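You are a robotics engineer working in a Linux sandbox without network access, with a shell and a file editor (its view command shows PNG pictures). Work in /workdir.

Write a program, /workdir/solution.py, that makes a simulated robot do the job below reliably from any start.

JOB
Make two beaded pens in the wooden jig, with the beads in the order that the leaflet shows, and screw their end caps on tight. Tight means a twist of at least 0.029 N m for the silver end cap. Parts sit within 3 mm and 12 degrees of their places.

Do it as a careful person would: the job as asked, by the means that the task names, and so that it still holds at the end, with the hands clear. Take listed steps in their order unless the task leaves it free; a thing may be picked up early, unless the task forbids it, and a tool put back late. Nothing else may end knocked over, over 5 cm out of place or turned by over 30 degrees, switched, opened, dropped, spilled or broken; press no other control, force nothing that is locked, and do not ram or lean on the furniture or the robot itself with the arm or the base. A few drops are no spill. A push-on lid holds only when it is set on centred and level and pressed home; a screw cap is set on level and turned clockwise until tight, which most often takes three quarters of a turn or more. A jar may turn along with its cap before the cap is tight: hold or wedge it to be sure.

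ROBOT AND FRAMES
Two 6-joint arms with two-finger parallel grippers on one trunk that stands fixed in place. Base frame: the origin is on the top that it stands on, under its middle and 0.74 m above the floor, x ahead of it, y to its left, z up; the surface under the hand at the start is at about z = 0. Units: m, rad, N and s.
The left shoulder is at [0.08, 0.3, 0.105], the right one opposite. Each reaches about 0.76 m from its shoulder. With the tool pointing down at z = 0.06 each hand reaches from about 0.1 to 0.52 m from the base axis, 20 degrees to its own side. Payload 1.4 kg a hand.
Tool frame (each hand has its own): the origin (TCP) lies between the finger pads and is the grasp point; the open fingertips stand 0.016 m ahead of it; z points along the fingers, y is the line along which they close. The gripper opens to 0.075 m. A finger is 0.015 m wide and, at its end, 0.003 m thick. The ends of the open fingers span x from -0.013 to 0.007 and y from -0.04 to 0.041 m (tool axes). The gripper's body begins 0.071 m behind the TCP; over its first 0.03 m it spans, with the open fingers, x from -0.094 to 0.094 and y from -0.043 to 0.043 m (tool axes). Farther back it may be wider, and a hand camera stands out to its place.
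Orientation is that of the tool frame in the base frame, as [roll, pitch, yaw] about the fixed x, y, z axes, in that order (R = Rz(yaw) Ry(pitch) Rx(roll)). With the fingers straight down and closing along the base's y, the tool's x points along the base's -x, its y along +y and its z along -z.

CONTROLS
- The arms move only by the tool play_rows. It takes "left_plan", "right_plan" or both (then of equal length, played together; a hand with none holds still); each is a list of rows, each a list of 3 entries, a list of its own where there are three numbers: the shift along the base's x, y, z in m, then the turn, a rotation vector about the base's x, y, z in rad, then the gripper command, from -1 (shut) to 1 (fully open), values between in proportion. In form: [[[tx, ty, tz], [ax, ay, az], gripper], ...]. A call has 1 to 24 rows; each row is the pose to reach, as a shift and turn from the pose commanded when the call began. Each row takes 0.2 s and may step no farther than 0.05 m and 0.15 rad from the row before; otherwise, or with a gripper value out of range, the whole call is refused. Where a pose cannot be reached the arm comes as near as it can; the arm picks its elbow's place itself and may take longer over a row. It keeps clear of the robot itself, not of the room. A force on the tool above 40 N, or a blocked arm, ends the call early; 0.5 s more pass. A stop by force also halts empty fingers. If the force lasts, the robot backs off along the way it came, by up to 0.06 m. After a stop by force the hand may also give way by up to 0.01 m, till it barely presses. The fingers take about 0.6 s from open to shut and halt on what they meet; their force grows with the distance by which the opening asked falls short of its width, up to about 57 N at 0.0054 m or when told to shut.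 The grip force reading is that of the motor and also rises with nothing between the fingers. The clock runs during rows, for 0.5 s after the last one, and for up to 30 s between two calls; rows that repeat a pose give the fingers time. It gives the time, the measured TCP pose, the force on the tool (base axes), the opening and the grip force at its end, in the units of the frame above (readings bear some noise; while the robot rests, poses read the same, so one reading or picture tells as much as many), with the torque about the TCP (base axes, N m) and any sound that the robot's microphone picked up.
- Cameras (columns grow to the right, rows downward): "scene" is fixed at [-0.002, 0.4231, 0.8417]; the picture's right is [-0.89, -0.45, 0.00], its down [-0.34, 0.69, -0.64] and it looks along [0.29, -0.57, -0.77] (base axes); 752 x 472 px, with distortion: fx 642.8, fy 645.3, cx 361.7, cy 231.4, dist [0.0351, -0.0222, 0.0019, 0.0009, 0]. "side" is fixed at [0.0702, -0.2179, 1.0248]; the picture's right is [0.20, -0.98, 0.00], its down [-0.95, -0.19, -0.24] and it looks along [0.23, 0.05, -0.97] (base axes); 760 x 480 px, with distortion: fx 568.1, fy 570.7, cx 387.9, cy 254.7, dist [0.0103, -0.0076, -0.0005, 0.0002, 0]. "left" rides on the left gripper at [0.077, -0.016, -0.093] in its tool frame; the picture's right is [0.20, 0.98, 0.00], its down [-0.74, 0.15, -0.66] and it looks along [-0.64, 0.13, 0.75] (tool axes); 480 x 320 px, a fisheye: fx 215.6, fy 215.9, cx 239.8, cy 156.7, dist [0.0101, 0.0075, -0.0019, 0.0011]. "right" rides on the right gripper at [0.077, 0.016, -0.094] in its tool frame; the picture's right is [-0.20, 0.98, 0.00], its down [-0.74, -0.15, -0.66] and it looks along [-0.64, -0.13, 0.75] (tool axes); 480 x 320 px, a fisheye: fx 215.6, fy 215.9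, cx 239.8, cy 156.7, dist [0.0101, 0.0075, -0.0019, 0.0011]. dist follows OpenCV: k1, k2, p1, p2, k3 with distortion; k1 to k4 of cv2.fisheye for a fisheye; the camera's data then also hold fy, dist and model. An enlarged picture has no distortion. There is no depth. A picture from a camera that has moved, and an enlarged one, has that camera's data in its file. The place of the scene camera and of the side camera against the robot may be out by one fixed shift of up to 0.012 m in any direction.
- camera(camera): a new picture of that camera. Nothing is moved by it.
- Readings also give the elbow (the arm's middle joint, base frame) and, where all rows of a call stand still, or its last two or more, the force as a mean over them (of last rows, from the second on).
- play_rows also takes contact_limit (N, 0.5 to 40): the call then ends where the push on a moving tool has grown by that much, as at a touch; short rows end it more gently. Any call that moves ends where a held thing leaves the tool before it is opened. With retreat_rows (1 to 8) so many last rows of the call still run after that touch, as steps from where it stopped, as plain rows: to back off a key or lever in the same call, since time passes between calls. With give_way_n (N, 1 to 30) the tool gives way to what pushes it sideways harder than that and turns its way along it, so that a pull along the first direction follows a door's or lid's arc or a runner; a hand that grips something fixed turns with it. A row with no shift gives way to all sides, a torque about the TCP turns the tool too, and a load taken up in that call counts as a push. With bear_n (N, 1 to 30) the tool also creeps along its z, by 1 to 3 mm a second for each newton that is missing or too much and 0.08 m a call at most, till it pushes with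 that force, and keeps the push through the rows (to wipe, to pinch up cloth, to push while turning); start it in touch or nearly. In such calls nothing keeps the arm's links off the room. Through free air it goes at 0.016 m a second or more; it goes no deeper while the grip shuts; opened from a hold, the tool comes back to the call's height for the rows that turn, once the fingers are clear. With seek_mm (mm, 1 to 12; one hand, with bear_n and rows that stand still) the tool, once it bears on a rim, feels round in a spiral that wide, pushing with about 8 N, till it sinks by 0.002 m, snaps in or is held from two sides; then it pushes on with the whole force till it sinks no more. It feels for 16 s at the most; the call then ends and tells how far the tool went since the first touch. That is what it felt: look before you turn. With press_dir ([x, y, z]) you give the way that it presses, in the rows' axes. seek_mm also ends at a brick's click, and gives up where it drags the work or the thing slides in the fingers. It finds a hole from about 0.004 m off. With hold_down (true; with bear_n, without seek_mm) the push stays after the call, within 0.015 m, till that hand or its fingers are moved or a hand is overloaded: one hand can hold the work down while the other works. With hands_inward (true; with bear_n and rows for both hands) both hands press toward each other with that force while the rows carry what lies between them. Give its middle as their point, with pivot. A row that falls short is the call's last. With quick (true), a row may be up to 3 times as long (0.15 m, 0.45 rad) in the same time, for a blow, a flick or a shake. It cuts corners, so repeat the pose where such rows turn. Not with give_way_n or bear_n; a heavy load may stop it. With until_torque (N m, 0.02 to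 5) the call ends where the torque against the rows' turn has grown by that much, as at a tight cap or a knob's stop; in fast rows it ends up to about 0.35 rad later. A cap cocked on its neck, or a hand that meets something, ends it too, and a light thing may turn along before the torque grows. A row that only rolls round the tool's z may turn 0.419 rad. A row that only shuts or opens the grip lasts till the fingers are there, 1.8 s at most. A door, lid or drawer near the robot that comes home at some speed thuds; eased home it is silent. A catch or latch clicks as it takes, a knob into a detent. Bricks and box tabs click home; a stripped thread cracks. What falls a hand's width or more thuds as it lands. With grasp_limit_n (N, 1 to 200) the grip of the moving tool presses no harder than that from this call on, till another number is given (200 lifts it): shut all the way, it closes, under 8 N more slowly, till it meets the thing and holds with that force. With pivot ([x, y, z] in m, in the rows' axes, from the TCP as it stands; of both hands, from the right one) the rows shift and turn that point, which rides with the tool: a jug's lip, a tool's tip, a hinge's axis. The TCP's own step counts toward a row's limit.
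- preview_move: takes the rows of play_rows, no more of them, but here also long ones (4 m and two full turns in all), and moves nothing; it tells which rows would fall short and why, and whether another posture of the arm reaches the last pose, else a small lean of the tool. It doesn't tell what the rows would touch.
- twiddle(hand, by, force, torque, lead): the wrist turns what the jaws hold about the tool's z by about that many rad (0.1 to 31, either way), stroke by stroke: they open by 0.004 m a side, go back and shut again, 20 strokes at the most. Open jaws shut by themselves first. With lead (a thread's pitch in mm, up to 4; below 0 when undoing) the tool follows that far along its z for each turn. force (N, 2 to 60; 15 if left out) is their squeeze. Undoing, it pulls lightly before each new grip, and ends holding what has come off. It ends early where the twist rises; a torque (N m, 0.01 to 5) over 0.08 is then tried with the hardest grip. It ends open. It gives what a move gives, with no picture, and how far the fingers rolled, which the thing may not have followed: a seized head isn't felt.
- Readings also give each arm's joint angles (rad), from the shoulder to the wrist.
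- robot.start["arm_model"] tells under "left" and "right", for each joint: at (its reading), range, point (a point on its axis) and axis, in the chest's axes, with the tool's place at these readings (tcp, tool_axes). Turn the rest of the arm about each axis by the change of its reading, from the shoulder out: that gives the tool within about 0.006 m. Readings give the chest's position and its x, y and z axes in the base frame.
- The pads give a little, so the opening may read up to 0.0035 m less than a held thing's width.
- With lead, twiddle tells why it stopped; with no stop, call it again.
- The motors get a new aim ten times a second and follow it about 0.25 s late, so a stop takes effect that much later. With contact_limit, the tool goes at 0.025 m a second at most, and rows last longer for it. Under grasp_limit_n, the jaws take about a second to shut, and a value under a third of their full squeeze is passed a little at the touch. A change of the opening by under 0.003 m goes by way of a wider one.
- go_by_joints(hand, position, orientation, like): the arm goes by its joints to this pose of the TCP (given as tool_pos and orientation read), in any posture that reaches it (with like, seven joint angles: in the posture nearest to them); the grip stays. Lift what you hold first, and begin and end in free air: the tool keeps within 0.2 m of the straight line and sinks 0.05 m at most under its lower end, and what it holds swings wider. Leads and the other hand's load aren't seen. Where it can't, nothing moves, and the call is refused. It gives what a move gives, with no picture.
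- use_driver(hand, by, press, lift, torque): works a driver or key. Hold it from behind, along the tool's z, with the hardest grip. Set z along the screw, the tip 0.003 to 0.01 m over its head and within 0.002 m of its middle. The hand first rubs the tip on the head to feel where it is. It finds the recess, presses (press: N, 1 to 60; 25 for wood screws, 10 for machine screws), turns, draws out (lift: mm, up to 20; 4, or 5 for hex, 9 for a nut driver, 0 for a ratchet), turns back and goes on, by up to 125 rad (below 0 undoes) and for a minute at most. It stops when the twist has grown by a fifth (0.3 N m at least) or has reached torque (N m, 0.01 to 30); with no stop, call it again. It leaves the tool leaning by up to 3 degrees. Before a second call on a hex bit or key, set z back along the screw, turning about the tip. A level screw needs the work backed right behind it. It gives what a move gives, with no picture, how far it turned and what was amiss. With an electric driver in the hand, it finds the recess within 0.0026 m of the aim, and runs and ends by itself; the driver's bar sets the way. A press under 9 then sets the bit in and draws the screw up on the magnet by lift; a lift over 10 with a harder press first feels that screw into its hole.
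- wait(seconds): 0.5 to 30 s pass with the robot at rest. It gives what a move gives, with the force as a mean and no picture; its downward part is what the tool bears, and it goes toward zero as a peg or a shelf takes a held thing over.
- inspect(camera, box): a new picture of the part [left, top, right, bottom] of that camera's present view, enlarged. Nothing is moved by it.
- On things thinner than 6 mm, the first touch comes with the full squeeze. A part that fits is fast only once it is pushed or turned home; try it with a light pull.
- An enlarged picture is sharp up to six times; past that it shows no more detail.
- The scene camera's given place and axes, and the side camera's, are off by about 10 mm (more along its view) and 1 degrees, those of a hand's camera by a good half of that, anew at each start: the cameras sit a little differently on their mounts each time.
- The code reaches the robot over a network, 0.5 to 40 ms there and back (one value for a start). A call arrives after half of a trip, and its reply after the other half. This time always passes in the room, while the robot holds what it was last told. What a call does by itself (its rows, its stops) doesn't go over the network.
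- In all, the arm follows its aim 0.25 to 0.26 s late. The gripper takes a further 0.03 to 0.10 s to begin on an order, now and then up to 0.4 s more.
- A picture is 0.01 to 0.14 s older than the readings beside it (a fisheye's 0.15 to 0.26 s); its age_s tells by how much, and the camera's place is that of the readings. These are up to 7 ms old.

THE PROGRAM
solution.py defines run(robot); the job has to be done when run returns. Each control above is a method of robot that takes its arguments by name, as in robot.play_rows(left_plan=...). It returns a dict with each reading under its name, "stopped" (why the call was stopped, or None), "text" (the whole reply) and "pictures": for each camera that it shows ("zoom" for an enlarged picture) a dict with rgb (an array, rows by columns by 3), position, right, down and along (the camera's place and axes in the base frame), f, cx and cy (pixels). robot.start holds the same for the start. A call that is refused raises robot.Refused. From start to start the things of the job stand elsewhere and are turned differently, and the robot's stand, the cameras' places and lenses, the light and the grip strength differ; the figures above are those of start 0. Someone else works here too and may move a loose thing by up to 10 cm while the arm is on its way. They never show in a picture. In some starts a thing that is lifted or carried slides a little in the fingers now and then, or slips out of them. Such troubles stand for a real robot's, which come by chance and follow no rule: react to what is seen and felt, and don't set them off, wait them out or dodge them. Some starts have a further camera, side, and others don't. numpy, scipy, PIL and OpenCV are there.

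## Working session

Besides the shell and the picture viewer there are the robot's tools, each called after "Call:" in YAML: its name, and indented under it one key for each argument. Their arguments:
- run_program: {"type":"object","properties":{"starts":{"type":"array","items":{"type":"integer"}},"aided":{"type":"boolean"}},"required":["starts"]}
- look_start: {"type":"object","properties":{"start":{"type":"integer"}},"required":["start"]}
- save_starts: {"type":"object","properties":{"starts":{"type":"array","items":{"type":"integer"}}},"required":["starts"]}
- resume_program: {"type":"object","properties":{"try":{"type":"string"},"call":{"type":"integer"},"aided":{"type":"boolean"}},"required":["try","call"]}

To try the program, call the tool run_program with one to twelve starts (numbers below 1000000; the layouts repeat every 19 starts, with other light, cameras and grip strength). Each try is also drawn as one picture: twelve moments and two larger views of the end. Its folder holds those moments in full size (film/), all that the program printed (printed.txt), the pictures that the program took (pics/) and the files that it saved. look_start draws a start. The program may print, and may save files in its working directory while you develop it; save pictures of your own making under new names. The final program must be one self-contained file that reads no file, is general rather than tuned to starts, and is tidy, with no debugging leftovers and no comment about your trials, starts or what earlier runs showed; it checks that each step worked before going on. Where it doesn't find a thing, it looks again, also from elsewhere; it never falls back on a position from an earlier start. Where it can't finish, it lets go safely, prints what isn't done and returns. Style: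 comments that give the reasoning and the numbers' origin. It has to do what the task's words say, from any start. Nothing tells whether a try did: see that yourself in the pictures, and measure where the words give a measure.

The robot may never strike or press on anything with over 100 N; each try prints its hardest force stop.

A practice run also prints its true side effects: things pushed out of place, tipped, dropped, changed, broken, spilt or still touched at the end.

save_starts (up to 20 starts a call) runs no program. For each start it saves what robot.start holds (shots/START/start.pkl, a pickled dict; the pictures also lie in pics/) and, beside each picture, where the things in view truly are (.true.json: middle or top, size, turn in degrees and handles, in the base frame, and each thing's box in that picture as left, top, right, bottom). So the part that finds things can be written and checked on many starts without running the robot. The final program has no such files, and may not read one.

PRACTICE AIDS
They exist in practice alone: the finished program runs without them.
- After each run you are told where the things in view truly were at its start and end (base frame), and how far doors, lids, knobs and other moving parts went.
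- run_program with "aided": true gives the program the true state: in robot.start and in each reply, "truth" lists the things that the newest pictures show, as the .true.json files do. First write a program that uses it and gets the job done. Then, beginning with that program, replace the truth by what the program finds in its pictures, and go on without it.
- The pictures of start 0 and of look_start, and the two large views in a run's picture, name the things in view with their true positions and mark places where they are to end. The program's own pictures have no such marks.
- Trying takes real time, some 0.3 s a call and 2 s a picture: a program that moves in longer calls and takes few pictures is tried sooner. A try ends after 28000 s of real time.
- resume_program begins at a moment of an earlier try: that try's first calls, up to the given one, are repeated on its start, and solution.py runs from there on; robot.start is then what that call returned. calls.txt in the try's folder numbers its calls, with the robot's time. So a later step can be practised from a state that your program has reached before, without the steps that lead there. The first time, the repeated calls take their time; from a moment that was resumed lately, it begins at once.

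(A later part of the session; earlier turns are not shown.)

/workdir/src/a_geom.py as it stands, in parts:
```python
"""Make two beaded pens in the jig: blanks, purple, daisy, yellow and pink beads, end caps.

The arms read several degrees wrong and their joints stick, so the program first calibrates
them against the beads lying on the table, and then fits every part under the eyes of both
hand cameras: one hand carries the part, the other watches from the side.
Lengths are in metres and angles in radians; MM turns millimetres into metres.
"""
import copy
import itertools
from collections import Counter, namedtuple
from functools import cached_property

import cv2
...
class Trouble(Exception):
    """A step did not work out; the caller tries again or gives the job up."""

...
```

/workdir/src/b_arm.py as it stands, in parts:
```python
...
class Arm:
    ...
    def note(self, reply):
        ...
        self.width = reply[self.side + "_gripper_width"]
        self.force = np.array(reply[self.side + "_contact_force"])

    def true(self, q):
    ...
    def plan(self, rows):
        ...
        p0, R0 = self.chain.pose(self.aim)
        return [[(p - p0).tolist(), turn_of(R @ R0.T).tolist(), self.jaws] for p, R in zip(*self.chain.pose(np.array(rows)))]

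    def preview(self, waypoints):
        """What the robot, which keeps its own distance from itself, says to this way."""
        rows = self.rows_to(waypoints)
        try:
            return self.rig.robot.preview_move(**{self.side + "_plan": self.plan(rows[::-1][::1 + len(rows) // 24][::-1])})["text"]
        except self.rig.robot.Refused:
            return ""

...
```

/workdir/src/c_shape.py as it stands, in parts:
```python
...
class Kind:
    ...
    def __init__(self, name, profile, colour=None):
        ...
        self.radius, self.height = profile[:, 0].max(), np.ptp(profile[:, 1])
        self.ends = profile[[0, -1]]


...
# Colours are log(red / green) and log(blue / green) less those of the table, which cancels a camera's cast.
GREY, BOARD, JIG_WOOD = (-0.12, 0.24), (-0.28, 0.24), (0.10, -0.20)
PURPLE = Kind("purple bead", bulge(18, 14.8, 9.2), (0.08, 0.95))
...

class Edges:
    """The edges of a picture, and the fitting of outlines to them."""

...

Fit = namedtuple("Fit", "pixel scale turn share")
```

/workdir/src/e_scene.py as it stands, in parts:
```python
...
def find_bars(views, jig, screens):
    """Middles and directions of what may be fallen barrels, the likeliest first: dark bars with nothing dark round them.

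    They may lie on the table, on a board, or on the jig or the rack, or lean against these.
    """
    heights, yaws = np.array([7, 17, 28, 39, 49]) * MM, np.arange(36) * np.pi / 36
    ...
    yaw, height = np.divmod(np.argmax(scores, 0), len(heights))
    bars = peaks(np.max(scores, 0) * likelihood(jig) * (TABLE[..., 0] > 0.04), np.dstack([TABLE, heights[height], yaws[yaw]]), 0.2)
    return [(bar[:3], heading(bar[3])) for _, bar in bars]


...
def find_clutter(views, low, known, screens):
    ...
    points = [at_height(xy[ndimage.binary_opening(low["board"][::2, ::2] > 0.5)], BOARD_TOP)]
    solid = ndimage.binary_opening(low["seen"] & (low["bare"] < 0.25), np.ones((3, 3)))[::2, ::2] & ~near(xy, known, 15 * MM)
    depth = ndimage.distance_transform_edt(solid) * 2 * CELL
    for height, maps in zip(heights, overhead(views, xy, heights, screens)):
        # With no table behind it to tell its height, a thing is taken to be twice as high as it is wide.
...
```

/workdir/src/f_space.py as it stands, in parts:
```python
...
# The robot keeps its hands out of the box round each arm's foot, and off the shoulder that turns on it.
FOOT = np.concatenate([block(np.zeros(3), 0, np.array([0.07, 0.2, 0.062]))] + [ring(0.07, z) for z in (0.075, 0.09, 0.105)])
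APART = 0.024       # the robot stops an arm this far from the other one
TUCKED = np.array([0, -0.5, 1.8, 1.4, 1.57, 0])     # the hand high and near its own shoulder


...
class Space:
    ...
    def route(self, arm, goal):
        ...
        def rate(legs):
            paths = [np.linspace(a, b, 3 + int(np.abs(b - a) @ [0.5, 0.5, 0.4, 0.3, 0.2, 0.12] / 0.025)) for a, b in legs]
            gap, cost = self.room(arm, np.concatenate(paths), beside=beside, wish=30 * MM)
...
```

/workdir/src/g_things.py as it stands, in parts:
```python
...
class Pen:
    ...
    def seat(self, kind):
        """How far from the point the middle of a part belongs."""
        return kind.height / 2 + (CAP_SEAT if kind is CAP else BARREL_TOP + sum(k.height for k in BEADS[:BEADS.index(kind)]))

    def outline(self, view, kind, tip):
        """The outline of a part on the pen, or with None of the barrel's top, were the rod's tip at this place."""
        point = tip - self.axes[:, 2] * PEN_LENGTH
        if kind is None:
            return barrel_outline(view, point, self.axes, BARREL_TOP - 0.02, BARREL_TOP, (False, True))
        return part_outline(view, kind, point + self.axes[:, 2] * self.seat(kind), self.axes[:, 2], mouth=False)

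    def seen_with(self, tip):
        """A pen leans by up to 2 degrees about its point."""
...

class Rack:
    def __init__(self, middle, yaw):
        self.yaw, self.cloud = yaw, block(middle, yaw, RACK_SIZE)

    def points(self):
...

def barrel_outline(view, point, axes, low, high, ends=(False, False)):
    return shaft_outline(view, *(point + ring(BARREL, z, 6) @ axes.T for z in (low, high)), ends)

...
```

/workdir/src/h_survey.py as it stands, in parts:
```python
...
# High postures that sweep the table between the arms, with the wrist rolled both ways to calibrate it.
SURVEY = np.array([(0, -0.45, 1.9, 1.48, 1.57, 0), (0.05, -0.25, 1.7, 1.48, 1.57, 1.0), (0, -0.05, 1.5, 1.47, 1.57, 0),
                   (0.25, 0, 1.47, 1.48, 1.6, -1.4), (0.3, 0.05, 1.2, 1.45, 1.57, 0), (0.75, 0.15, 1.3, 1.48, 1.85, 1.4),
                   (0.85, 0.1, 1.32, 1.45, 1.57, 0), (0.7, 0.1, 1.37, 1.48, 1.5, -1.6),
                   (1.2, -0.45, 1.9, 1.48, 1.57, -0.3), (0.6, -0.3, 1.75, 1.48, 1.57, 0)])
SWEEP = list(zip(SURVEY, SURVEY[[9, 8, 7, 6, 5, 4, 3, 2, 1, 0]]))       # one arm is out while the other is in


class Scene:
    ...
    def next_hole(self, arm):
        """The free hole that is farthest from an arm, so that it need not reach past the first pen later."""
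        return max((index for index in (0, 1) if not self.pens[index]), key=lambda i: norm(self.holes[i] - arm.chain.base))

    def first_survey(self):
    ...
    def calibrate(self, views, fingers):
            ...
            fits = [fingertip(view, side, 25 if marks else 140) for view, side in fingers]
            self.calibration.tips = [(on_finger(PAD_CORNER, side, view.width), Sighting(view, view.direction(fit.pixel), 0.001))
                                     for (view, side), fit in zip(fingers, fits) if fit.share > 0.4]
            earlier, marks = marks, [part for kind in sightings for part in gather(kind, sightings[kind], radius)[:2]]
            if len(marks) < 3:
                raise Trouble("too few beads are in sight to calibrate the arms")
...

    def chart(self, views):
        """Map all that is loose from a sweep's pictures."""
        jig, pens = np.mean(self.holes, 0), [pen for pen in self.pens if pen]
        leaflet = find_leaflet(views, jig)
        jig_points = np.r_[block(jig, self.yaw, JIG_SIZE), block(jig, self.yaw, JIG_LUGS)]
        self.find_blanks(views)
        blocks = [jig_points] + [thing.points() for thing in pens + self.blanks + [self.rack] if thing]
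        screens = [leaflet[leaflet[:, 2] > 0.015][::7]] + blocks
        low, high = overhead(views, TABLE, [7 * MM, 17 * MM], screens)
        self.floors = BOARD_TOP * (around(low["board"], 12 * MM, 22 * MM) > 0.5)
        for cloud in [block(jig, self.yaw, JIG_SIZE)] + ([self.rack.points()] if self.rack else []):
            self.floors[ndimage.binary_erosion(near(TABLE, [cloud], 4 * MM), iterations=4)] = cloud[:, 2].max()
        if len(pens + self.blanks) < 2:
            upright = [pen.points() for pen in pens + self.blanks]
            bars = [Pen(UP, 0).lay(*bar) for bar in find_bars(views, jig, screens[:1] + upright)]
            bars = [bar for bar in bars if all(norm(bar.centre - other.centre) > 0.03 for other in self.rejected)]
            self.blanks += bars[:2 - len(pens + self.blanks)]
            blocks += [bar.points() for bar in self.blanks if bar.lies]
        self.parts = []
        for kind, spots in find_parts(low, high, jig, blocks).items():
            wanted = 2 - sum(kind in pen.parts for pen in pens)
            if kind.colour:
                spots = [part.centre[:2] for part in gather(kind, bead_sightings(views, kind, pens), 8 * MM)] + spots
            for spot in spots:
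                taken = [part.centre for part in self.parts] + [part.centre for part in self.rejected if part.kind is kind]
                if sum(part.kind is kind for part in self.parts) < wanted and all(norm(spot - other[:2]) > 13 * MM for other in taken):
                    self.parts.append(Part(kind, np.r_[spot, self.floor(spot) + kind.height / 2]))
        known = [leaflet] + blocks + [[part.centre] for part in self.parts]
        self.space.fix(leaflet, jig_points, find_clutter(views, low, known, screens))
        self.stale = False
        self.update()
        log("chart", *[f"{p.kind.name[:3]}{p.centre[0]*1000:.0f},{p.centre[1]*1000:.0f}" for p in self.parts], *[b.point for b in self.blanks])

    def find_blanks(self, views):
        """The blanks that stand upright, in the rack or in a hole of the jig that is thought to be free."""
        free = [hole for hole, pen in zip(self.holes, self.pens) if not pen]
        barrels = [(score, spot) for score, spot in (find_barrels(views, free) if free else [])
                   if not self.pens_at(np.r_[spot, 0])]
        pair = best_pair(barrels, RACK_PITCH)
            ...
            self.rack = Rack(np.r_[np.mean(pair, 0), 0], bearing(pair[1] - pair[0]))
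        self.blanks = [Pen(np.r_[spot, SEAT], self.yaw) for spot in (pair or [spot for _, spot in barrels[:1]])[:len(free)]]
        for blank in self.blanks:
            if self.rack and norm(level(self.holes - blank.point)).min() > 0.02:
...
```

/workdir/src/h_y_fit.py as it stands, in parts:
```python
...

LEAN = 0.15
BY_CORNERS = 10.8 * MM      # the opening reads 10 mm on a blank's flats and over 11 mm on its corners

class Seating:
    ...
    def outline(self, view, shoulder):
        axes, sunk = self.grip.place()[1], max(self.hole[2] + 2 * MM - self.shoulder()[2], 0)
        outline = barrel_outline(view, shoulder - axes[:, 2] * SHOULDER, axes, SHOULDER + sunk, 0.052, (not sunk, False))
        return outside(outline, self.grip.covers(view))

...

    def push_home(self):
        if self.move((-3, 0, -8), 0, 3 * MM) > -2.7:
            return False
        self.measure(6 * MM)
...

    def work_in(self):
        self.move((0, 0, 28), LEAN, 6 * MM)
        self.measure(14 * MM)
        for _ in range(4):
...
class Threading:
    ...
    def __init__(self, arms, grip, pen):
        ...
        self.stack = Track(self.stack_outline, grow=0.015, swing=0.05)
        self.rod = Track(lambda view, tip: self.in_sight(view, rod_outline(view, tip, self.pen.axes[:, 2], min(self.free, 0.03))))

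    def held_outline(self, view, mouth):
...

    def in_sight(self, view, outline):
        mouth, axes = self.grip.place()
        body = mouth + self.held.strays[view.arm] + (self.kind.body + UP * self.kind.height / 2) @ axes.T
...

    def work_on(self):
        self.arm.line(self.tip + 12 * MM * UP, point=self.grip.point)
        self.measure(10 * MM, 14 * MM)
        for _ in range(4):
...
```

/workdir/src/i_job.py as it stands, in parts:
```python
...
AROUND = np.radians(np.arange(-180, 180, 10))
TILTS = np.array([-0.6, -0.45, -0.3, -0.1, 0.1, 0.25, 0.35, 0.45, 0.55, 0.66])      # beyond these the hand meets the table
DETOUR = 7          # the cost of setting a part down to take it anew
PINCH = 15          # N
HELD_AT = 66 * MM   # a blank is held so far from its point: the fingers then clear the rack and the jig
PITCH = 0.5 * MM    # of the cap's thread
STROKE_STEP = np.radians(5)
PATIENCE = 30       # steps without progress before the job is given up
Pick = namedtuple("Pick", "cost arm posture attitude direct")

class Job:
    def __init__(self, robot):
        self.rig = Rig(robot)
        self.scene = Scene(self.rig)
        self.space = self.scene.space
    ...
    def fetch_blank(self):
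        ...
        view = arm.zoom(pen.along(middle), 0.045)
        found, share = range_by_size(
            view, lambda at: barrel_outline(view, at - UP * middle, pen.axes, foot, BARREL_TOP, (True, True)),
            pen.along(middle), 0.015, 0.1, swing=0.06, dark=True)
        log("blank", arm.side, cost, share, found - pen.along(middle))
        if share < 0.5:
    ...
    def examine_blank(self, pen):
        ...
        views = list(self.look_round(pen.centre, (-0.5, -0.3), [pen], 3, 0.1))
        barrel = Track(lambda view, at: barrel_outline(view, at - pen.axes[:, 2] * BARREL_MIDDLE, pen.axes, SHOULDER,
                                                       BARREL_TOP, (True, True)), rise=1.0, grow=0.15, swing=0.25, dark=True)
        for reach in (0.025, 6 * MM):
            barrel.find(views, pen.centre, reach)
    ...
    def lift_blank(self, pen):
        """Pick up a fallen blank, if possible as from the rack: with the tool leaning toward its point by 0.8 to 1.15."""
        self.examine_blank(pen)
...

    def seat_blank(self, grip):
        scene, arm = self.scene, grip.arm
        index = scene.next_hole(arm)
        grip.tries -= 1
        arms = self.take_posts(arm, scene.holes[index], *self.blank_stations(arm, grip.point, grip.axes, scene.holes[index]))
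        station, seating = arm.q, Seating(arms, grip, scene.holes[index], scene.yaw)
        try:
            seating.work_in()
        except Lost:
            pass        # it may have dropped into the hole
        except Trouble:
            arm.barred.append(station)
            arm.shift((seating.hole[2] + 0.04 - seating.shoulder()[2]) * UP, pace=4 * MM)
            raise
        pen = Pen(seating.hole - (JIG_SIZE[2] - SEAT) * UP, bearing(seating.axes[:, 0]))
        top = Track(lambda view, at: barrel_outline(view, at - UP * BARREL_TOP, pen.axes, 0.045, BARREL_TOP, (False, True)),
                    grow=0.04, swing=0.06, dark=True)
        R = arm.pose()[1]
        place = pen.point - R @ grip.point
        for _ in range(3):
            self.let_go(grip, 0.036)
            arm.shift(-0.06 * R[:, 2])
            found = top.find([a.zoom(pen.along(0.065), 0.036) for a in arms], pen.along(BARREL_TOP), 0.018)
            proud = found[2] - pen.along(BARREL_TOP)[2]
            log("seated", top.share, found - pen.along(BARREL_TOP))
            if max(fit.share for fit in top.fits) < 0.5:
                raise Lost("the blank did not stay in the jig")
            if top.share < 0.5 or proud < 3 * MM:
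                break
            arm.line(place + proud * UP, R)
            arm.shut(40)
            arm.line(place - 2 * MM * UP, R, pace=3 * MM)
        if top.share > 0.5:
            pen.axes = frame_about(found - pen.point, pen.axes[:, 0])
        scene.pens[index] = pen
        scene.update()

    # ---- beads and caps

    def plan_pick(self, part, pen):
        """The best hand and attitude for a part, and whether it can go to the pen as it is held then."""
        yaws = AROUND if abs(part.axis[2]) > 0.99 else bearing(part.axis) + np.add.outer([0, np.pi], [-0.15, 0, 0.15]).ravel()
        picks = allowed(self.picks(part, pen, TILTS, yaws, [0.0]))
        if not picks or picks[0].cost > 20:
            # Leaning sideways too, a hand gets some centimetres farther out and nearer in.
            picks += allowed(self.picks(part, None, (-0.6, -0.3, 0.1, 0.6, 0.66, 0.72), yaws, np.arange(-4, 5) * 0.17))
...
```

```bash
cd /workdir && cat > tmp/ed.py <<'EOF'
import sys; sys.path.insert(0,'dev')
from sub import *
# ---- a_geom
between('a_geom.py','"""Make two beaded pens','import copy','''"""Make two beaded pens in the jig: blanks, purple, daisy, yellow and pink beads, end caps.

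The arms read several degrees wrong and their joints stick, so the program first calibrates them against the
beads that lie on the table, and maps the table from the same pictures. Then it fits every part under the eyes
of both hand cameras: one hand carries the part, the other watches from the side. Each step checks its result;
after a failure the next step is chosen anew from what is known, if need be after another look over the table.

Lengths are in metres and angles in radians; MM turns millimetres into metres.
A "share" is how much of a thing's outline was found in a picture: about 0.8 for a thing in plain view, and
under 0.3 by chance. A "cost" ranks postures: about 1 for a mild drawback, and 30 or more for a collision.
"""
''')
sub('a_geom.py','"""A step did not work out; the caller tries again or gives the job up."""','"""A step did not work out; it is tried again, in another way if there is one."""')
# ---- b_arm
sub('b_arm.py','''        return [[(p - p0).tolist(), turn_of(R @ R0.T).tolist(), self.jaws] for p, R in zip(*self.chain.pose(np.array(rows)))]
''','''        poses = zip(*self.chain.pose(np.array(rows)))
        return [[(p - p0).tolist(), turn_of(R @ R0.T).tolist(), self.jaws] for p, R in poses]
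''')
sub('b_arm.py','''        rows = self.rows_to(waypoints)
        try:
            return self.rig.robot.preview_move(**{self.side + "_plan": self.plan(rows[::-1][::1 + len(rows) // 24][::-1])})["text"]
''','''        rows = self.rows_to(waypoints)
        rows = rows[::-1][::1 + len(rows) // 24][::-1]      # it takes 24 rows, which may be long ones
        try:
            return self.rig.robot.preview_move(**{self.side + "_plan": self.plan(rows)})["text"]
''')
sub('b_arm.py','''        self.force = np.array(reply[self.side + "_contact_force"])
''','')
# ---- c_shape
sub('c_shape.py','GREY, BOARD, JIG_WOOD = (-0.12, 0.24), (-0.28, 0.24), (0.10, -0.20)','GREY, BOARD = (-0.12, 0.24), (-0.28, 0.24)')
sub('c_shape.py','''        self.ends = profile[[0, -1]]
''','')
sub('c_shape.py','''


Fit = namedtuple("Fit", "pixel scale turn share")
''','\n')
sub('c_shape.py','''class Edges:
''','''Fit = namedtuple("Fit", "pixel scale turn share")


class Edges:
''')
# ---- e_scene
sub('e_scene.py','''"""Middles and directions of what may be fallen barrels, the likeliest first: dark bars with nothing dark round them.

    They may lie on the table, on a board, or on the jig or the rack, or lean against these.
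''','''"""Middles and directions of what may be fallen barrels, the likeliest first.

    They show as dark bars with nothing dark round them, on the table, a board, the jig or the rack, or in between.
''')
sub('e_scene.py','''    bars = peaks(np.max(scores, 0) * likelihood(jig) * (TABLE[..., 0] > 0.04), np.dstack([TABLE, heights[height], yaws[yaw]]), 0.2)
    return [(bar[:3], heading(bar[3])) for _, bar in bars]
''','''    score = np.max(scores, 0) * likelihood(jig) * (TABLE[..., 0] > 0.04)      # behind that, the robot shows
    bars = peaks(score, np.dstack([TABLE, heights[height], yaws[yaw]]), 0.2)
    return [(bar[:3], heading(bar[3])) for _, bar in bars]
''')
sub('e_scene.py','''    solid = ndimage.binary_opening(low["seen"] & (low["bare"] < 0.25), np.ones((3, 3)))[::2, ::2] & ~near(xy, known, 15 * MM)
''','''    solid = ndimage.binary_opening(low["seen"] & (low["bare"] < 0.25), np.ones((3, 3)))[::2, ::2]
    solid &= ~near(xy, known, 15 * MM)
''')
# ---- f_space
sub('f_space.py','''FOOT = np.concatenate([block(np.zeros(3), 0, np.array([0.07, 0.2, 0.062]))] + [ring(0.07, z) for z in (0.075, 0.09, 0.105)])
''','''FOOT = np.concatenate([block(np.zeros(3), 0, np.array([0.07, 0.2, 0.062]))]
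                      + [ring(0.07, z) for z in (0.075, 0.09, 0.105)])
LEVERS = np.array([0.5, 0.5, 0.4, 0.3, 0.2, 0.12])      # about how far each joint is from the fingertips
''')
sub('f_space.py','''np.abs(b - a) @ [0.5, 0.5, 0.4, 0.3, 0.2, 0.12] / 0.025''','''np.abs(b - a) @ LEVERS / 0.025''')
# ---- g_things
sub('g_things.py','''        return kind.height / 2 + (CAP_SEAT if kind is CAP else BARREL_TOP + sum(k.height for k in BEADS[:BEADS.index(kind)]))
''','''        base = CAP_SEAT if kind is CAP else BARREL_TOP + sum(bead.height for bead in BEADS[:BEADS.index(kind)])
        return base + kind.height / 2
''')
sub('g_things.py','''class Rack:
''','''class Rack:
    """The loose block that the blanks come in; their corners point along it."""

''')
sub('g_things.py','''def barrel_outline(view, point, axes, low, high, ends=(False, False)):
''','''# ---------------------------------------------------------------- near looks

def barrel_outline(view, point, axes, low, high, ends=(False, False)):
    """The outline of a barrel between two distances from the blank's point."""
''')
# ---- h_survey
between('h_survey.py','SURVEY = np.array(','SWEEP =','''SURVEY = np.array([(0, -0.45, 1.9, 1.48, 1.57, 0), (0.05, -0.25, 1.7, 1.48, 1.57, 1.0),
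                   (0, -0.05, 1.5, 1.47, 1.57, 0), (0.25, 0, 1.47, 1.48, 1.6, -1.4),
                   (0.3, 0.05, 1.2, 1.45, 1.57, 0), (0.75, 0.15, 1.3, 1.48, 1.85, 1.4),
                   (0.85, 0.1, 1.32, 1.45, 1.57, 0), (0.7, 0.1, 1.37, 1.48, 1.5, -1.6),
                   (1.2, -0.45, 1.9, 1.48, 1.57, -0.3), (0.6, -0.3, 1.75, 1.48, 1.57, 0)])
''')
sub('h_survey.py','SURVEY[[9, 8, 7, 6, 5, 4, 3, 2, 1, 0]]))','SURVEY[::-1]))')
sub('h_survey.py','''        return max((index for index in (0, 1) if not self.pens[index]), key=lambda i: norm(self.holes[i] - arm.chain.base))
''','''        free = [index for index in (0, 1) if not self.pens[index]]
        return max(free, key=lambda index: norm(self.holes[index] - arm.chain.base))
''')
sub('h_survey.py','''            self.calibration.tips = [(on_finger(PAD_CORNER, side, view.width), Sighting(view, view.direction(fit.pixel), 0.001))
                                     for (view, side), fit in zip(fingers, fits) if fit.share > 0.4]
''','''            self.calibration.tips = [
                (on_finger(PAD_CORNER, side, view.width), Sighting(view, view.direction(fit.pixel), 0.001))
                for (view, side), fit in zip(fingers, fits) if fit.share > 0.4]
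''')
between('h_survey.py','    def chart(','    def find_blanks(','''    def chart(self, views):
        """Map all that is loose from a sweep's pictures."""
        jig, pens = np.mean(self.holes, 0), [pen for pen in self.pens if pen]
        leaflet = find_leaflet(views, jig)
        jig_points = np.r_[block(jig, self.yaw, JIG_SIZE), block(jig, self.yaw, JIG_LUGS)]
        self.find_blanks(views)
        blocks = [jig_points] + [thing.points() for thing in pens + self.blanks + [self.rack] if thing]
        screens = [leaflet[leaflet[:, 2] > 0.015][::7]] + blocks
        low, high = overhead(views, TABLE, [7 * MM, 17 * MM], screens)      # the middles of parts on table and board
        self.floors = BOARD_TOP * (around(low["board"], 12 * MM, 22 * MM) > 0.5)
        for cloud in [block(jig, self.yaw, JIG_SIZE)] + ([self.rack.points()] if self.rack else []):
            self.floors[ndimage.binary_erosion(near(TABLE, [cloud], 4 * MM), iterations=4)] = cloud[:, 2].max()
        if len(pens + self.blanks) < 2:
            upright = [pen.points() for pen in pens + self.blanks]
            bars = [Pen(UP, 0).lay(*bar) for bar in find_bars(views, jig, screens[:1] + upright)]
            bars = [bar for bar in bars if all(norm(bar.centre - other.centre) > 0.03 for other in self.rejected)]
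            self.blanks += bars[:2 - len(pens + self.blanks)]
            blocks += [bar.points() for bar in self.blanks if bar.lies]
        self.parts = []
        for kind, spots in find_parts(low, high, jig, blocks).items():
            if kind.colour:
                spots = [part.centre[:2] for part in gather(kind, bead_sightings(views, kind, pens), 8 * MM)] + spots
            self.add_parts(kind, spots, 2 - sum(kind in pen.parts for pen in pens))
        known = [leaflet] + blocks + [[part.centre] for part in self.parts]
        self.space.fix(leaflet, jig_points, find_clutter(views, low, known, screens))
        self.stale = False
        self.update()
        log("chart", *[f"{p.kind.name[:3]}{p.centre[0]*1000:.0f},{p.centre[1]*1000:.0f}" for p in self.parts], *[b.point for b in self.blanks])

    def add_parts(self, kind, spots, wanted):
        """Take the first few of some likely places that are neither another part's nor known to be false."""
        for spot in spots:
            taken = self.parts + [part for part in self.rejected if part.kind is kind]
            if wanted and all(norm(spot - part.centre[:2]) > 13 * MM for part in taken):
                self.parts.append(Part(kind, np.r_[spot, self.floor(spot) + kind.height / 2]))
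                wanted -= 1

''')
sub('h_survey.py','''        self.blanks = [Pen(np.r_[spot, SEAT], self.yaw) for spot in (pair or [spot for _, spot in barrels[:1]])[:len(free)]]
''','''        spots = pair or [spot for _, spot in barrels[:1]]
        self.blanks = [Pen(np.r_[spot, SEAT], self.yaw) for spot in spots[:len(free)]]
''')
# ---- h_y_fit
sub('h_y_fit.py','''        outline = barrel_outline(view, shoulder - axes[:, 2] * SHOULDER, axes, SHOULDER + sunk, 0.052, (not sunk, False))
''','''        point = shoulder - axes[:, 2] * SHOULDER
        outline = barrel_outline(view, point, axes, SHOULDER + sunk, 0.052, (not sunk, False))
''')
sub('h_y_fit.py','''        self.rod = Track(lambda view, tip: self.in_sight(view, rod_outline(view, tip, self.pen.axes[:, 2], min(self.free, 0.03))))
''','''        self.rod = Track(self.tip_outline)
''')
sub('h_y_fit.py','''    def in_sight(self, view, outline):
''','''    def tip_outline(self, view, tip):
        return self.in_sight(view, rod_outline(view, tip, self.pen.axes[:, 2], min(self.free, 0.03)))

    def in_sight(self, view, outline):
        """What the part and the fingers leave to be seen of an outline."""
''')
sub('h_y_fit.py','''    def push_home(self):
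''','''    def push_home(self):
        """Stand the blank up and, if its shoulder is seen to be inside the rim, lower it. Whether it went down."""
''')
sub('h_y_fit.py','''    def work_in(self):
''','''    def work_in(self):
        """Measure, hook in and push home; where it sticks, lift it clear and begin again."""
''')
sub('h_y_fit.py','''    def work_on(self):
''','''    def work_on(self):
        """Line up and dip till the part is seen to be on the rod; after a miss, lift it clear and begin again."""
''')
sub('h_y_fit.py','''LEAN = 0.15
''','''LEAN = 0.15                 # puts a blank's lowest corner 1 mm below the middle of its shoulder
''')
# ---- i_job
sub('i_job.py','''TILTS = np.array([-0.6, -0.45, -0.3, -0.1, 0.1, 0.25, 0.35, 0.45, 0.55, 0.66])      # beyond these the hand meets the table
''','''TILTS = np.array([-0.6, -0.45, -0.3, -0.1, 0.1, 0.25, 0.35, 0.45, 0.55, 0.66])  # beyond, the hand meets the table
''')
sub('i_job.py','''PINCH = 15          # N
''','''PINCH = 15          # N: ample for a bead, and too little to squeeze a round one out
''')
sub('i_job.py','''class Job:
''','''class Job:
    """The steps of the job. Each raises Trouble unless it has seen or felt that it worked."""

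''')
sub('i_job.py','''        barrel = Track(lambda view, at: barrel_outline(view, at - pen.axes[:, 2] * BARREL_MIDDLE, pen.axes, SHOULDER,
                                                       BARREL_TOP, (True, True)), rise=1.0, grow=0.15, swing=0.25, dark=True)
''','''        barrel = Track(lambda view, at: pen.barrel(view, at, BARREL_MIDDLE, SHOULDER, (True, True)),
                       rise=1.0, grow=0.15, swing=0.25, dark=True)
''')
sub('g_things.py','''    def outline(self, view, kind, tip):
''','''    def barrel(self, view, place, length, low, ends):
        """The outline of the barrel from `low` up, were the point at this length along it in the given place."""
        return barrel_outline(view, place - self.axes[:, 2] * length, self.axes, low, BARREL_TOP, ends)

    def outline(self, view, kind, tip):
''')
sub('g_things.py','''        point = tip - self.axes[:, 2] * PEN_LENGTH
        if kind is None:
            return barrel_outline(view, point, self.axes, BARREL_TOP - 0.02, BARREL_TOP, (False, True))
        return part_outline(view, kind, point + self.axes[:, 2] * self.seat(kind), self.axes[:, 2], mouth=False)
''','''        if kind is None:
            return self.barrel(view, tip, PEN_LENGTH, BARREL_TOP - 0.02, (False, True))
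        axis = self.axes[:, 2]
        return part_outline(view, kind, tip - axis * (PEN_LENGTH - self.seat(kind)), axis, mouth=False)
''')
sub('i_job.py','''        found, share = range_by_size(
            view, lambda at: barrel_outline(view, at - UP * middle, pen.axes, foot, BARREL_TOP, (True, True)),
            pen.along(middle), 0.015, 0.1, swing=0.06, dark=True)
''','''        found, share = range_by_size(view, lambda at: pen.barrel(view, at, middle, foot, (True, True)),
                                     pen.along(middle), 0.015, 0.1, swing=0.06, dark=True)
''')
sub('i_job.py','''"""Pick up a fallen blank, if possible as from the rack: with the tool leaning toward its point by 0.8 to 1.15."""''',
 '''"""Pick up a fallen blank, if possible as from the rack: with the tool leaning toward its point."""''')
between('i_job.py','    def seat_blank(','    # ---- beads and caps','''    def seat_blank(self, grip):
        """Put a blank into a free hole of the jig."""
        scene, arm = self.scene, grip.arm
        index = scene.next_hole(arm)
        hole = scene.holes[index]
        grip.tries -= 1
        arms = self.take_posts(arm, hole, *self.blank_stations(arm, grip.point, grip.axes, hole))
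        station, seating = arm.q, Seating(arms, grip, hole, scene.yaw)
        try:
            seating.work_in()
        except Lost:
            pass        # it may have dropped into the hole
        except Trouble:
            arm.barred.append(station)
            arm.shift((seating.hole[2] + 0.04 - seating.shoulder()[2]) * UP, pace=4 * MM)
            raise
        pen = Pen(seating.hole - (JIG_SIZE[2] - SEAT) * UP, bearing(seating.axes[:, 0]))
        self.leave_blank(grip, pen, arms)
        scene.pens[index] = pen
        scene.update()

    def leave_blank(self, grip, pen, arms):
        """Let go of a blank in the jig and see how high it stands; if it is proud, push it down."""
        arm, R = grip.arm, grip.arm.pose()[1]
        place = pen.point - R @ grip.point
        top = Track(lambda view, at: pen.barrel(view, at, BARREL_TOP, 0.045, (False, True)),
                    grow=0.04, swing=0.06, dark=True)
        for _ in range(3):
            self.let_go(grip, 0.036)
            arm.shift(-0.06 * R[:, 2])
            found = top.find([a.zoom(pen.along(0.065), 0.036) for a in arms], pen.along(BARREL_TOP), 0.018)
            proud = found[2] - pen.along(BARREL_TOP)[2]
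            log("seated", top.share, found - pen.along(BARREL_TOP))
            if max(fit.share for fit in top.fits) < 0.5:
                raise Lost("the blank did not stay in the jig")
            if top.share < 0.5 or proud < 3 * MM:
                break
            arm.line(place + proud * UP, R)
            arm.shut(40)
            arm.line(place - 2 * MM * UP, R, pace=3 * MM)
        if top.share > 0.5:
            pen.axes = frame_about(found - pen.point, pen.axes[:, 0])

''')
sub('i_job.py','''        yaws = AROUND if abs(part.axis[2]) > 0.99 else bearing(part.axis) + np.add.outer([0, np.pi], [-0.15, 0, 0.15]).ravel()
''','''        yaws = AROUND
        if abs(part.axis[2]) < 0.99:
            # The pads have to meet the round side of a part that lies.
            yaws = bearing(part.axis) + np.add.outer([0, np.pi], [-0.15, 0, 0.15]).ravel()
''')
sub('i_job.py','''    def picks(self, part, pen, tilts, yaws, banks):
''','''    def picks(self, part, pen, tilts, yaws, banks):
        """All ways for either hand to take a part in these attitudes, with the cost of getting it onto the pen."""
''')
sub('i_job.py','''                above = np.repeat(np.sort(above.reshape(len(tilts), -1))[:, 2], len(yaws)) + 2 * np.abs(poses[:, 1] - 0.5)
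''','''                above = np.repeat(np.sort(above.reshape(len(tilts), -1))[:, 2], len(yaws))
                above += 2 * np.abs(poses[:, 1] - 0.5)
''')
sub('i_job.py','''    def fetch_part(self, pen, kind):
''','''    def fetch_part(self, pen, kind):
        """Pick up a part of the kind that a pen needs next."""
''')
sub('i_job.py','''        cost, arm, q, R, direct = pick
        log("pick", part.centre, part.axis, arm.side, cost,''','''        _, arm, q, R, direct = pick
        log("pick", part.centre, part.axis, arm.side, pick.cost,''')
sub('i_job.py','''        ways = np.array([heading(yaw) * reach for reach in (0.27, 0.31, 0.35, 0.39) for yaw in np.linspace(-1.0, 0.3, 8)])
''','''        ways = np.array([heading(yaw) * far for far in (0.27, 0.31, 0.35, 0.39) for yaw in np.linspace(-1, 0.3, 8)])
''')
sub('i_job.py','''        return cost + contortion(q) + norm(spots[which] - arm.pose()[0]), q, attitudes[how], spots[which], unit(ways[which])
''','''        cost += contortion(q) + norm(spots[which] - arm.pose()[0])
        return cost, q, attitudes[how], spots[which], unit(ways[which])
''')
sub('i_job.py','''        cost += np.min([self.rate(other, [spots + 0.07 * UP, spots + 0.02 * UP], again, 0.028)[1] for other in self.rig.arms], 0)
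''','''        stages = [spots + 0.07 * UP, spots + 0.02 * UP]
        cost += np.min([self.rate(other, stages, again, 0.028)[1] for other in self.rig.arms], 0)
''')
sub('i_job.py','''    def thread(self, grip, pen):
''','''    def thread(self, grip, pen):
        """Put a part onto a pen's rod, let go, and see that it has come to rest in its place."""
''')
sub('i_job.py','''        arms = self.take_posts(arm, tip, *self.stations(arm, grip.point, tip, (25 * MM, 3 * MM), attitudes, grip.width + 0.01, [pen]))
''','''        stations, costs = self.stations(arm, grip.point, tip, (25 * MM, 3 * MM), attitudes, grip.width + 0.01, [pen])
        arms = self.take_posts(arm, tip, stations, costs)
''')
sub('i_job.py','''        views = itertools.chain((arm.zoom(centre, 0.028) for arm in watchers), self.look_round(centre, (0.45, 0.7), [pen], 3))
''','''        views = itertools.chain((arm.zoom(centre, 0.028) for arm in watchers),
                                self.look_round(centre, (0.45, 0.7), [pen], 3))
''')
sub('i_job.py','''            q, cost = self.rate(arm, [centre + rise * UP - attitudes @ pad for rise in (0.025, 0)], attitudes, 0.03, [pen])
''','''            places = centre - attitudes @ pad
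            q, cost = self.rate(arm, [places + 0.025 * UP, places], attitudes, 0.03, [pen])
''')
sub('i_job.py','''                index = index[max(0, (len(index) - 23) // 2):][:23]
                options.append((5 * tilt - len(index) + arm.dread(q[index[0], 0]), arm, q[index[0]], attitudes[index], pad))
''','''                index = index[max(0, (len(index) - STROKE) // 2):][:STROKE]
                first = q[index[0]]
                options.append((5 * tilt - len(index) + arm.dread(first[0]), arm, first, attitudes[index], pad))
''')
sub('i_job.py','''STROKE_STEP = np.radians(5)
''','''STROKE, STROKE_STEP = 23, np.radians(5)     # the most headings in one stroke at a cap, and the angle between them
''')
sub('i_job.py','''    def next_step(self):
''','''    def next_step(self):
        """What to do next, and with what: both blanks first, then the parts on either pen in turn; None when done."""
''')
sub('i_job.py','''    def attempt(self, step, *arguments):
''','''    def attempt(self, step, *arguments):
        """Take a step. If it fails, the state of things decides on the next one."""
''')
sub('i_job.py','''    def do(self):
''','''    def do(self):
        """Work till the pens are made or nothing gets on; then put down what is held and take the hands away."""
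''')
EOF
python3 tmp/ed.py && python3 dev/clean.py; python3 dev/unused.py; grep -n "\.ends\b\|\.force\b" solution.py
```

```text
2405 lines; longest 120
never read [('__init__', 88), ('_', 791)]
no docstring ['misses']
```

```bash
cd /workdir && python3 - <<'EOF'
import sys; sys.path.insert(0,'dev')
from sub import *
sub('i_job.py','# N: ample for a bead, and too little to squeeze a round one out','# N: ample for a part of a few grams')
EOF
dev/mk.sh; df -h /workdir | tail -1; du -sh runs
```

```text
/dev/vda        252G   18G   64G  22% /
16G	runs
```

Call:
run_program:
  starts: [209,210,211,212,213,214]

```text
start 209: the program ran to its end; ended at 1062 s after 842 calls; force stops 0; side effects: none; picture: runs/060_start209/film.png
truly, at the start (base frame, m): pen blank middle [0.417, 0.09, 0.082], turned -85.0 degrees; purple round bead middle [0.346, 0.235, 0.008], turned 160.0 degrees; black daisy bead middle [0.25, -0.042, 0.009], turned -87.0 degrees; yellow drum bead middle [0.248, -0.083, 0.007], turned 98.0 degrees; pink round bead middle [0.093, 0.008, 0.007], turned 30.0 degrees; pen blank middle [0.421, 0.018, 0.082], turned -85.0 degrees; purple round bead middle [0.211, -0.092, 0.008], turned 100.0 degrees; black daisy bead middle [0.376, -0.259, 0.009], turned -11.0 degrees; yellow drum bead middle [0.272, -0.29, 0.017], turned 130.0 degrees; pink round bead middle [0.331, -0.459, 0.007], turned 139.0 degrees; silver end cap middle [0.322, 0.072, 0.017], turned -45.0 degrees; silver end cap middle [0.425, -0.064, 0.007], turned 18.0 degrees; bearing cover middle [0.365, 0.3, 0.005], turned -87.0 degrees; bearing cover middle [0.365, 0.36, 0.005], turned -93.0 degrees; catch tray middle [0.48, 0.325, 0.009], turned -90.0 degrees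; crank handle middle [0.237, 0.321, 0.009], turned -90.0 degrees
truly, at the end (base frame, m): pen blank middle [0.325, -0.131, 0.082], turned -147.0 degrees; purple round bead middle [0.326, -0.131, 0.1], turned 69.0 degrees; black daisy bead middle [0.324, -0.05, 0.117], turned -53.0 degrees; yellow drum bead middle [0.325, -0.131, 0.133], turned 78.0 degrees; pink round bead middle [0.324, -0.05, 0.146], turned 134.0 degrees; pen blank middle [0.325, -0.05, 0.082], turned -95.0 degrees; purple round bead middle [0.325, -0.05, 0.1], turned 122.0 degrees; black daisy bead middle [0.325, -0.131, 0.117], turned 19.0 degrees; yellow drum bead middle [0.324, -0.05, 0.133], turned 144.0 degrees; pink round bead middle [0.325, -0.131, 0.146], turned -162.0 degrees; silver end cap middle [0.325, -0.131, 0.159], turned 118.0 degrees; silver end cap middle [0.325, -0.05, 0.159], turned -95.0 degrees; crank handle middle [0.237, 0.321, 0.009], turned -90.0 degrees; bead board middle [0.216, -0.304, 0.008], turned -112.0 degrees; bearing cover middle [0.365, 0.3, 0.005], turned -87.0 degrees; bearing cover middle [0.365, 0.36, 0.005], turned -93.0 degrees
Both pens are made.

start 210: the program ran to its end; ended at 1142 s after 931 calls; force stops 0; side effects: none; picture: runs/060_start210/film.png
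truly, at the start (base frame, m): pen blank middle [0.489, 0.254, 0.082], turned -104.0 degrees; purple round bead middle [0.434, 0.353, 0.008], turned -97.0 degrees; black daisy bead middle [0.271, 0.288, 0.019], turned -85.0 degrees; yellow drum bead middle [0.468, 0.317, 0.007], turned -9.0 degrees; pink round bead middle [0.615, 0.237, 0.007], turned -132.0 degrees; pen blank middle [0.469, 0.185, 0.082], turned -104.0 degrees; purple round bead middle [0.244, -0.198, 0.008], turned -17.0 degrees; black daisy bead middle [0.178, 0.019, 0.009], turned 120.0 degrees; yellow drum bead middle [0.3, 0.112, 0.007], turned -168.0 degrees; pink round bead middle [0.447, 0.119, 0.007], turned -149.0 degrees; silver end cap middle [0.34, 0.36, 0.007], turned 69.0 degrees; silver end cap middle [0.245, 0.052, 0.007], turned 180.0 degrees; pen blank rack middle [0.479, 0.22, 0.02], turned -104.0 degrees; bead board middle [0.257, 0.273, 0.008], turned -77.0 degrees; bearing cover middle [0.415, 0.45, 0.005], turned -87.0 degrees; bead board middle [0.355, -0.14, 0.008], turned -90.0 degrees
truly, at the end (base frame, m): pen blank middle [0.375, 0.02, 0.082], turned -152.0 degrees; purple round bead middle [0.375, 0.1, 0.1], turned -147.0 degrees; black daisy bead middle [0.375, 0.019, 0.117], turned -166.0 degrees; yellow drum bead middle [0.376, 0.1, 0.133], turned -46.0 degrees; pink round bead middle [0.375, 0.1, 0.146], turned 155.0 degrees; pen blank middle [0.375, 0.1, 0.082], turned -155.0 degrees; purple round bead middle [0.375, 0.02, 0.1], turned 36.0 degrees; black daisy bead middle [0.376, 0.1, 0.117], turned 79.0 degrees; yellow drum bead middle [0.375, 0.02, 0.133], turned 153.0 degrees; pink round bead middle [0.375, 0.02, 0.146], turned -133.0 degrees; silver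 end cap middle [0.375, 0.02, 0.159], turned -164.0 degrees; silver end cap middle [0.375, 0.1, 0.159], turned 101.0 degrees; bead board middle [0.257, 0.275, 0.008], turned -76.0 degrees; crank handle middle [0.287, 0.471, 0.009], turned -90.0 degrees; bead board middle [0.355, -0.14, 0.008], turned -90.0 degrees; bearing cover middle [0.415, 0.45, 0.005], turned -87.0 degrees
Trouble: the pink bead is not where it was seen
Both pens are made.

start 211: the program ran to its end; ended at 1137 s after 884 calls; force stops 0; side effects: none; picture: runs/060_start211/film.png
truly, at the start (base frame, m): pen blank middle [0.483, 0.256, 0.082], turned -70.0 degrees; purple round bead middle [0.616, 0.264, 0.008], turned -115.0 degrees; black daisy bead middle [0.491, 0.081, 0.009], turned 81.0 degrees; yellow drum bead middle [0.326, 0.191, 0.017], turned -151.0 degrees; pink round bead middle [0.443, 0.109, 0.007], turned -141.0 degrees; pen blank middle [0.506, 0.188, 0.082], turned -70.0 degrees; purple round bead middle [0.183, -0.159, 0.008], turned -56.0 degrees; black daisy bead middle [0.303, 0.084, 0.009], turned 143.0 degrees; yellow drum bead middle [0.386, -0.292, 0.007], turned 84.0 degrees; pink round bead middle [0.211, -0.235, 0.007], turned -69.0 degrees; silver end cap middle [0.479, -0.071, 0.007], turned 84.0 degrees; silver end cap middle [0.448, -0.108, 0.007], turned -5.0 degrees; bearing cover middle [0.415, 0.4, 0.005], turned -87.0 degrees; pen blank rack middle [0.494, 0.222, 0.02], turned -70.0 degrees; bead board middle [0.315, 0.21, 0.008], turned -73.0 degrees; bead board middle [0.412, -0.183, 0.008], turned -96.0 degrees
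truly, at the end (base frame, m): pen blank middle [0.375, 0.05, 0.082], turned -95.0 degrees; purple round bead middle [0.375, -0.03, 0.101], turned -140.0 degrees; black daisy bead middle [0.375, 0.05, 0.117], turned 84.0 degrees; yellow drum bead middle [0.375, 0.05, 0.133], turned -166.0 degrees; pink round bead middle [0.375, -0.03, 0.146], turned -161.0 degrees; pen blank middle [0.375, -0.03, 0.082], turned 146.0 degrees; purple round bead middle [0.375, 0.05, 0.1], turned -30.0 degrees; black daisy bead middle [0.375, -0.03, 0.117], turned 129.0 degrees; yellow drum bead middle [0.375, -0.03, 0.133], turned 117.0 degrees; pink round bead middle [0.375, 0.05, 0.146], turned 3.0 degrees; silver end cap middle [0.375, -0.03, 0.159], turned -82.0 degrees; silver end cap middle [0.375, 0.05, 0.159], turned 68.0 degrees; bead board middle [0.315, 0.21, 0.008], turned -73.0 degrees; crank handle middle [0.287, 0.421, 0.009], turned -90.0 degrees; bearing cover middle [0.415, 0.4, 0.005], turned -87.0 degrees; bead board middle [0.413, -0.184, 0.008], turned -97.0 degrees
Both pens are made.

start 212: the program ran to its end; ended at 1113 s after 886 calls; force stops 0; side effects: none; picture: runs/060_start212/film.png
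truly, at the start (base frame, m): pen blank middle [0.518, 0.24, 0.082], turned -100.0 degrees; purple round bead middle [0.227, 0.063, 0.008], turned 23.0 degrees; black daisy bead middle [0.499, 0.109, 0.009], turned 173.0 degrees; yellow drum bead middle [0.232, -0.028, 0.007], turned 120.0 degrees; pink round bead middle [0.279, 0.051, 0.007], turned -20.0 degrees; pen blank middle [0.503, 0.17, 0.082], turned -100.0 degrees; purple round bead middle [0.246, -0.316, 0.008], turned -118.0 degrees; black daisy bead middle [0.35, -0.234, 0.019], turned -152.0 degrees; yellow drum bead middle [0.227, -0.202, 0.007], turned 8.0 degrees; pink round bead middle [0.517, 0.015, 0.007], turned -46.0 degrees; silver end cap middle [0.368, 0.271, 0.007], turned 124.0 degrees; silver end cap middle [0.386, -0.253, 0.017], turned -104.0 degrees; bearing cover middle [0.415, 0.35, 0.005], turned -87.0 degrees; bead board middle [0.358, -0.266, 0.008], turned -90.0 degrees; bearing cover middle [0.415, 0.41, 0.005], turned -93.0 degrees; pen blank rack middle [0.51, 0.205, 0.02], turned -100.0 degrees
truly, at the end (base frame, m): pen blank middle [0.375, 0.0, 0.082], turned 144.0 degrees; purple round bead middle [0.375, -0.08, 0.1], turned 25.0 degrees; black daisy bead middle [0.375, 0.0, 0.117], turned 74.0 degrees; yellow drum bead middle [0.375, 0.0, 0.133], turned 103.0 degrees; pink round bead middle [0.375, 0.0, 0.146], turned -37.0 degrees; pen blank middle [0.375, -0.08, 0.082], turned 144.0 degrees; purple round bead middle [0.375, 0.0, 0.1], turned -35.0 degrees; black daisy bead middle [0.375, -0.08, 0.117], turned -131.0 degrees; yellow drum bead middle [0.375, -0.08, 0.133], turned -46.0 degrees; pink round bead middle [0.375, -0.08, 0.146], turned -64.0 degrees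; silver end cap middle [0.375, 0.0, 0.159], turned -168.0 degrees; silver end cap middle [0.375, -0.08, 0.159], turned -149.0 degrees; crank handle middle [0.287, 0.371, 0.009], turned -90.0 degrees; bead board middle [0.363, -0.265, 0.008], turned -89.0 degrees; bead board middle [0.355, 0.16, 0.008], turned -90.0 degrees; bearing cover middle [0.415, 0.35, 0.005], turned -87.0 degrees
Both pens are made.

start 213: the program ran to its end; ended at 1042 s after 847 calls; force stops 0; side effects: none; picture: runs/060_start213/film.png
truly, at the start (base frame, m): pen blank middle [0.492, 0.153, 0.082], turned -73.0 degrees; purple round bead middle [0.406, -0.131, 0.008], turned -66.0 degrees; black daisy bead middle [0.229, 0.13, 0.009], turned 150.0 degrees; yellow drum bead middle [0.245, -0.185, 0.007], turned 121.0 degrees; pink round bead middle [0.219, 0.065, 0.007], turned -33.0 degrees; pen blank middle [0.51, 0.083, 0.082], turned -73.0 degrees; purple round bead middle [0.256, -0.082, 0.008], turned -67.0 degrees; black daisy bead middle [0.458, -0.159, 0.009], turned 133.0 degrees; yellow drum bead middle [0.379, -0.044, 0.007], turned 169.0 degrees; pink round bead middle [0.427, -0.088, 0.007], turned -12.0 degrees; silver end cap middle [0.322, 0.159, 0.017], turned -82.0 degrees; silver end cap middle [0.412, -0.215, 0.007], turned 118.0 degrees; bearing cover middle [0.365, 0.3, 0.005], turned -87.0 degrees; bearing cover middle [0.365, 0.36, 0.005], turned -93.0 degrees; catch tray middle [0.48, 0.325, 0.009], turned -90.0 degrees; bead board middle [0.305, -0.29, 0.008], turned -90.0 degrees
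truly, at the end (base frame, m): pen blank middle [0.325, -0.13, 0.082], turned -95.0 degrees; purple round bead middle [0.325, -0.13, 0.1], turned -32.0 degrees; black daisy bead middle [0.325, -0.13, 0.117], turned 100.0 degrees; yellow drum bead middle [0.325, -0.13, 0.133], turned 72.0 degrees; pink round bead middle [0.325, -0.05, 0.146], turned -24.0 degrees; pen blank middle [0.325, -0.05, 0.082], turned -89.0 degrees; purple round bead middle [0.325, -0.05, 0.1], turned -58.0 degrees; black daisy bead middle [0.325, -0.05, 0.117], turned 153.0 degrees; yellow drum bead middle [0.325, -0.05, 0.133], turned -131.0 degrees; pink round bead middle [0.325, -0.13, 0.146], turned -12.0 degrees; silver end cap middle [0.325, -0.05, 0.159], turned 122.0 degrees; silver end cap middle [0.325, -0.13, 0.159], turned -32.0 degrees; crank handle middle [0.237, 0.321, 0.009], turned -90.0 degrees; bead board middle [0.305, -0.29, 0.008], turned -90.0 degrees; bearing cover middle [0.365, 0.3, 0.005], turned -87.0 degrees; bearing cover middle [0.365, 0.36, 0.005], turned -93.0 degrees
Both pens are made.

start 214: the program ran to its end; ended at 1054 s after 871 calls; force stops 0; side effects: none; picture: runs/060_start214/film.png
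truly, at the start (base frame, m): pen blank middle [0.464, 0.183, 0.082], turned -75.0 degrees; purple round bead middle [0.562, 0.213, 0.008], turned -96.0 degrees; black daisy bead middle [0.246, -0.07, 0.009], turned -56.0 degrees; yellow drum bead middle [0.44, -0.072, 0.007], turned 6.0 degrees; pink round bead middle [0.299, -0.085, 0.007], turned -51.0 degrees; pen blank middle [0.48, 0.113, 0.082], turned -75.0 degrees; purple round bead middle [0.224, -0.129, 0.008], turned -56.0 degrees; black daisy bead middle [0.267, -0.313, 0.009], turned 53.0 degrees; yellow drum bead middle [0.43, -0.166, 0.007], turned -27.0 degrees; pink round bead middle [0.463, -0.124, 0.007], turned -110.0 degrees; silver end cap middle [0.461, 0.025, 0.007], turned 135.0 degrees; silver end cap middle [0.471, -0.202, 0.007], turned 48.0 degrees; bearing cover middle [0.415, 0.35, 0.005], turned -87.0 degrees; bead board middle [0.355, -0.24, 0.008], turned -90.0 degrees; bearing cover middle [0.415, 0.41, 0.005], turned -93.0 degrees; crank handle middle [0.287, 0.371, 0.009], turned -90.0 degrees
truly, at the end (base frame, m): pen blank middle [0.374, -0.08, 0.082], turned -150.0 degrees; purple round bead middle [0.374, -0.08, 0.1], turned -128.0 degrees; black daisy bead middle [0.375, 0.0, 0.117], turned -64.0 degrees; yellow drum bead middle [0.375, 0.0, 0.133], turned -65.0 degrees; pink round bead middle [0.375, 0.001, 0.146], turned -27.0 degrees; pen blank middle [0.375, 0.0, 0.082], turned -95.0 degrees; purple round bead middle [0.375, 0.0, 0.1], turned -27.0 degrees; black daisy bead middle [0.374, -0.079, 0.117], turned 118.0 degrees; yellow drum bead middle [0.374, -0.079, 0.133], turned -30.0 degrees; pink round bead middle [0.374, -0.079, 0.146], turned -102.0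 degrees; silver end cap middle [0.375, 0.0, 0.159], turned 5.0 degrees; silver end cap middle [0.374, -0.079, 0.159], turned -4.0 degrees; crank handle middle [0.287, 0.371, 0.009], turned -90.0 degrees; bead board middle [0.355, -0.24, 0.008], turned -90.0 degrees; bead board middle [0.355, 0.16, 0.008], turned -90.0 degrees; bearing cover middle [0.415, 0.35, 0.005], turned -87.0 degrees
Both pens are made.
```

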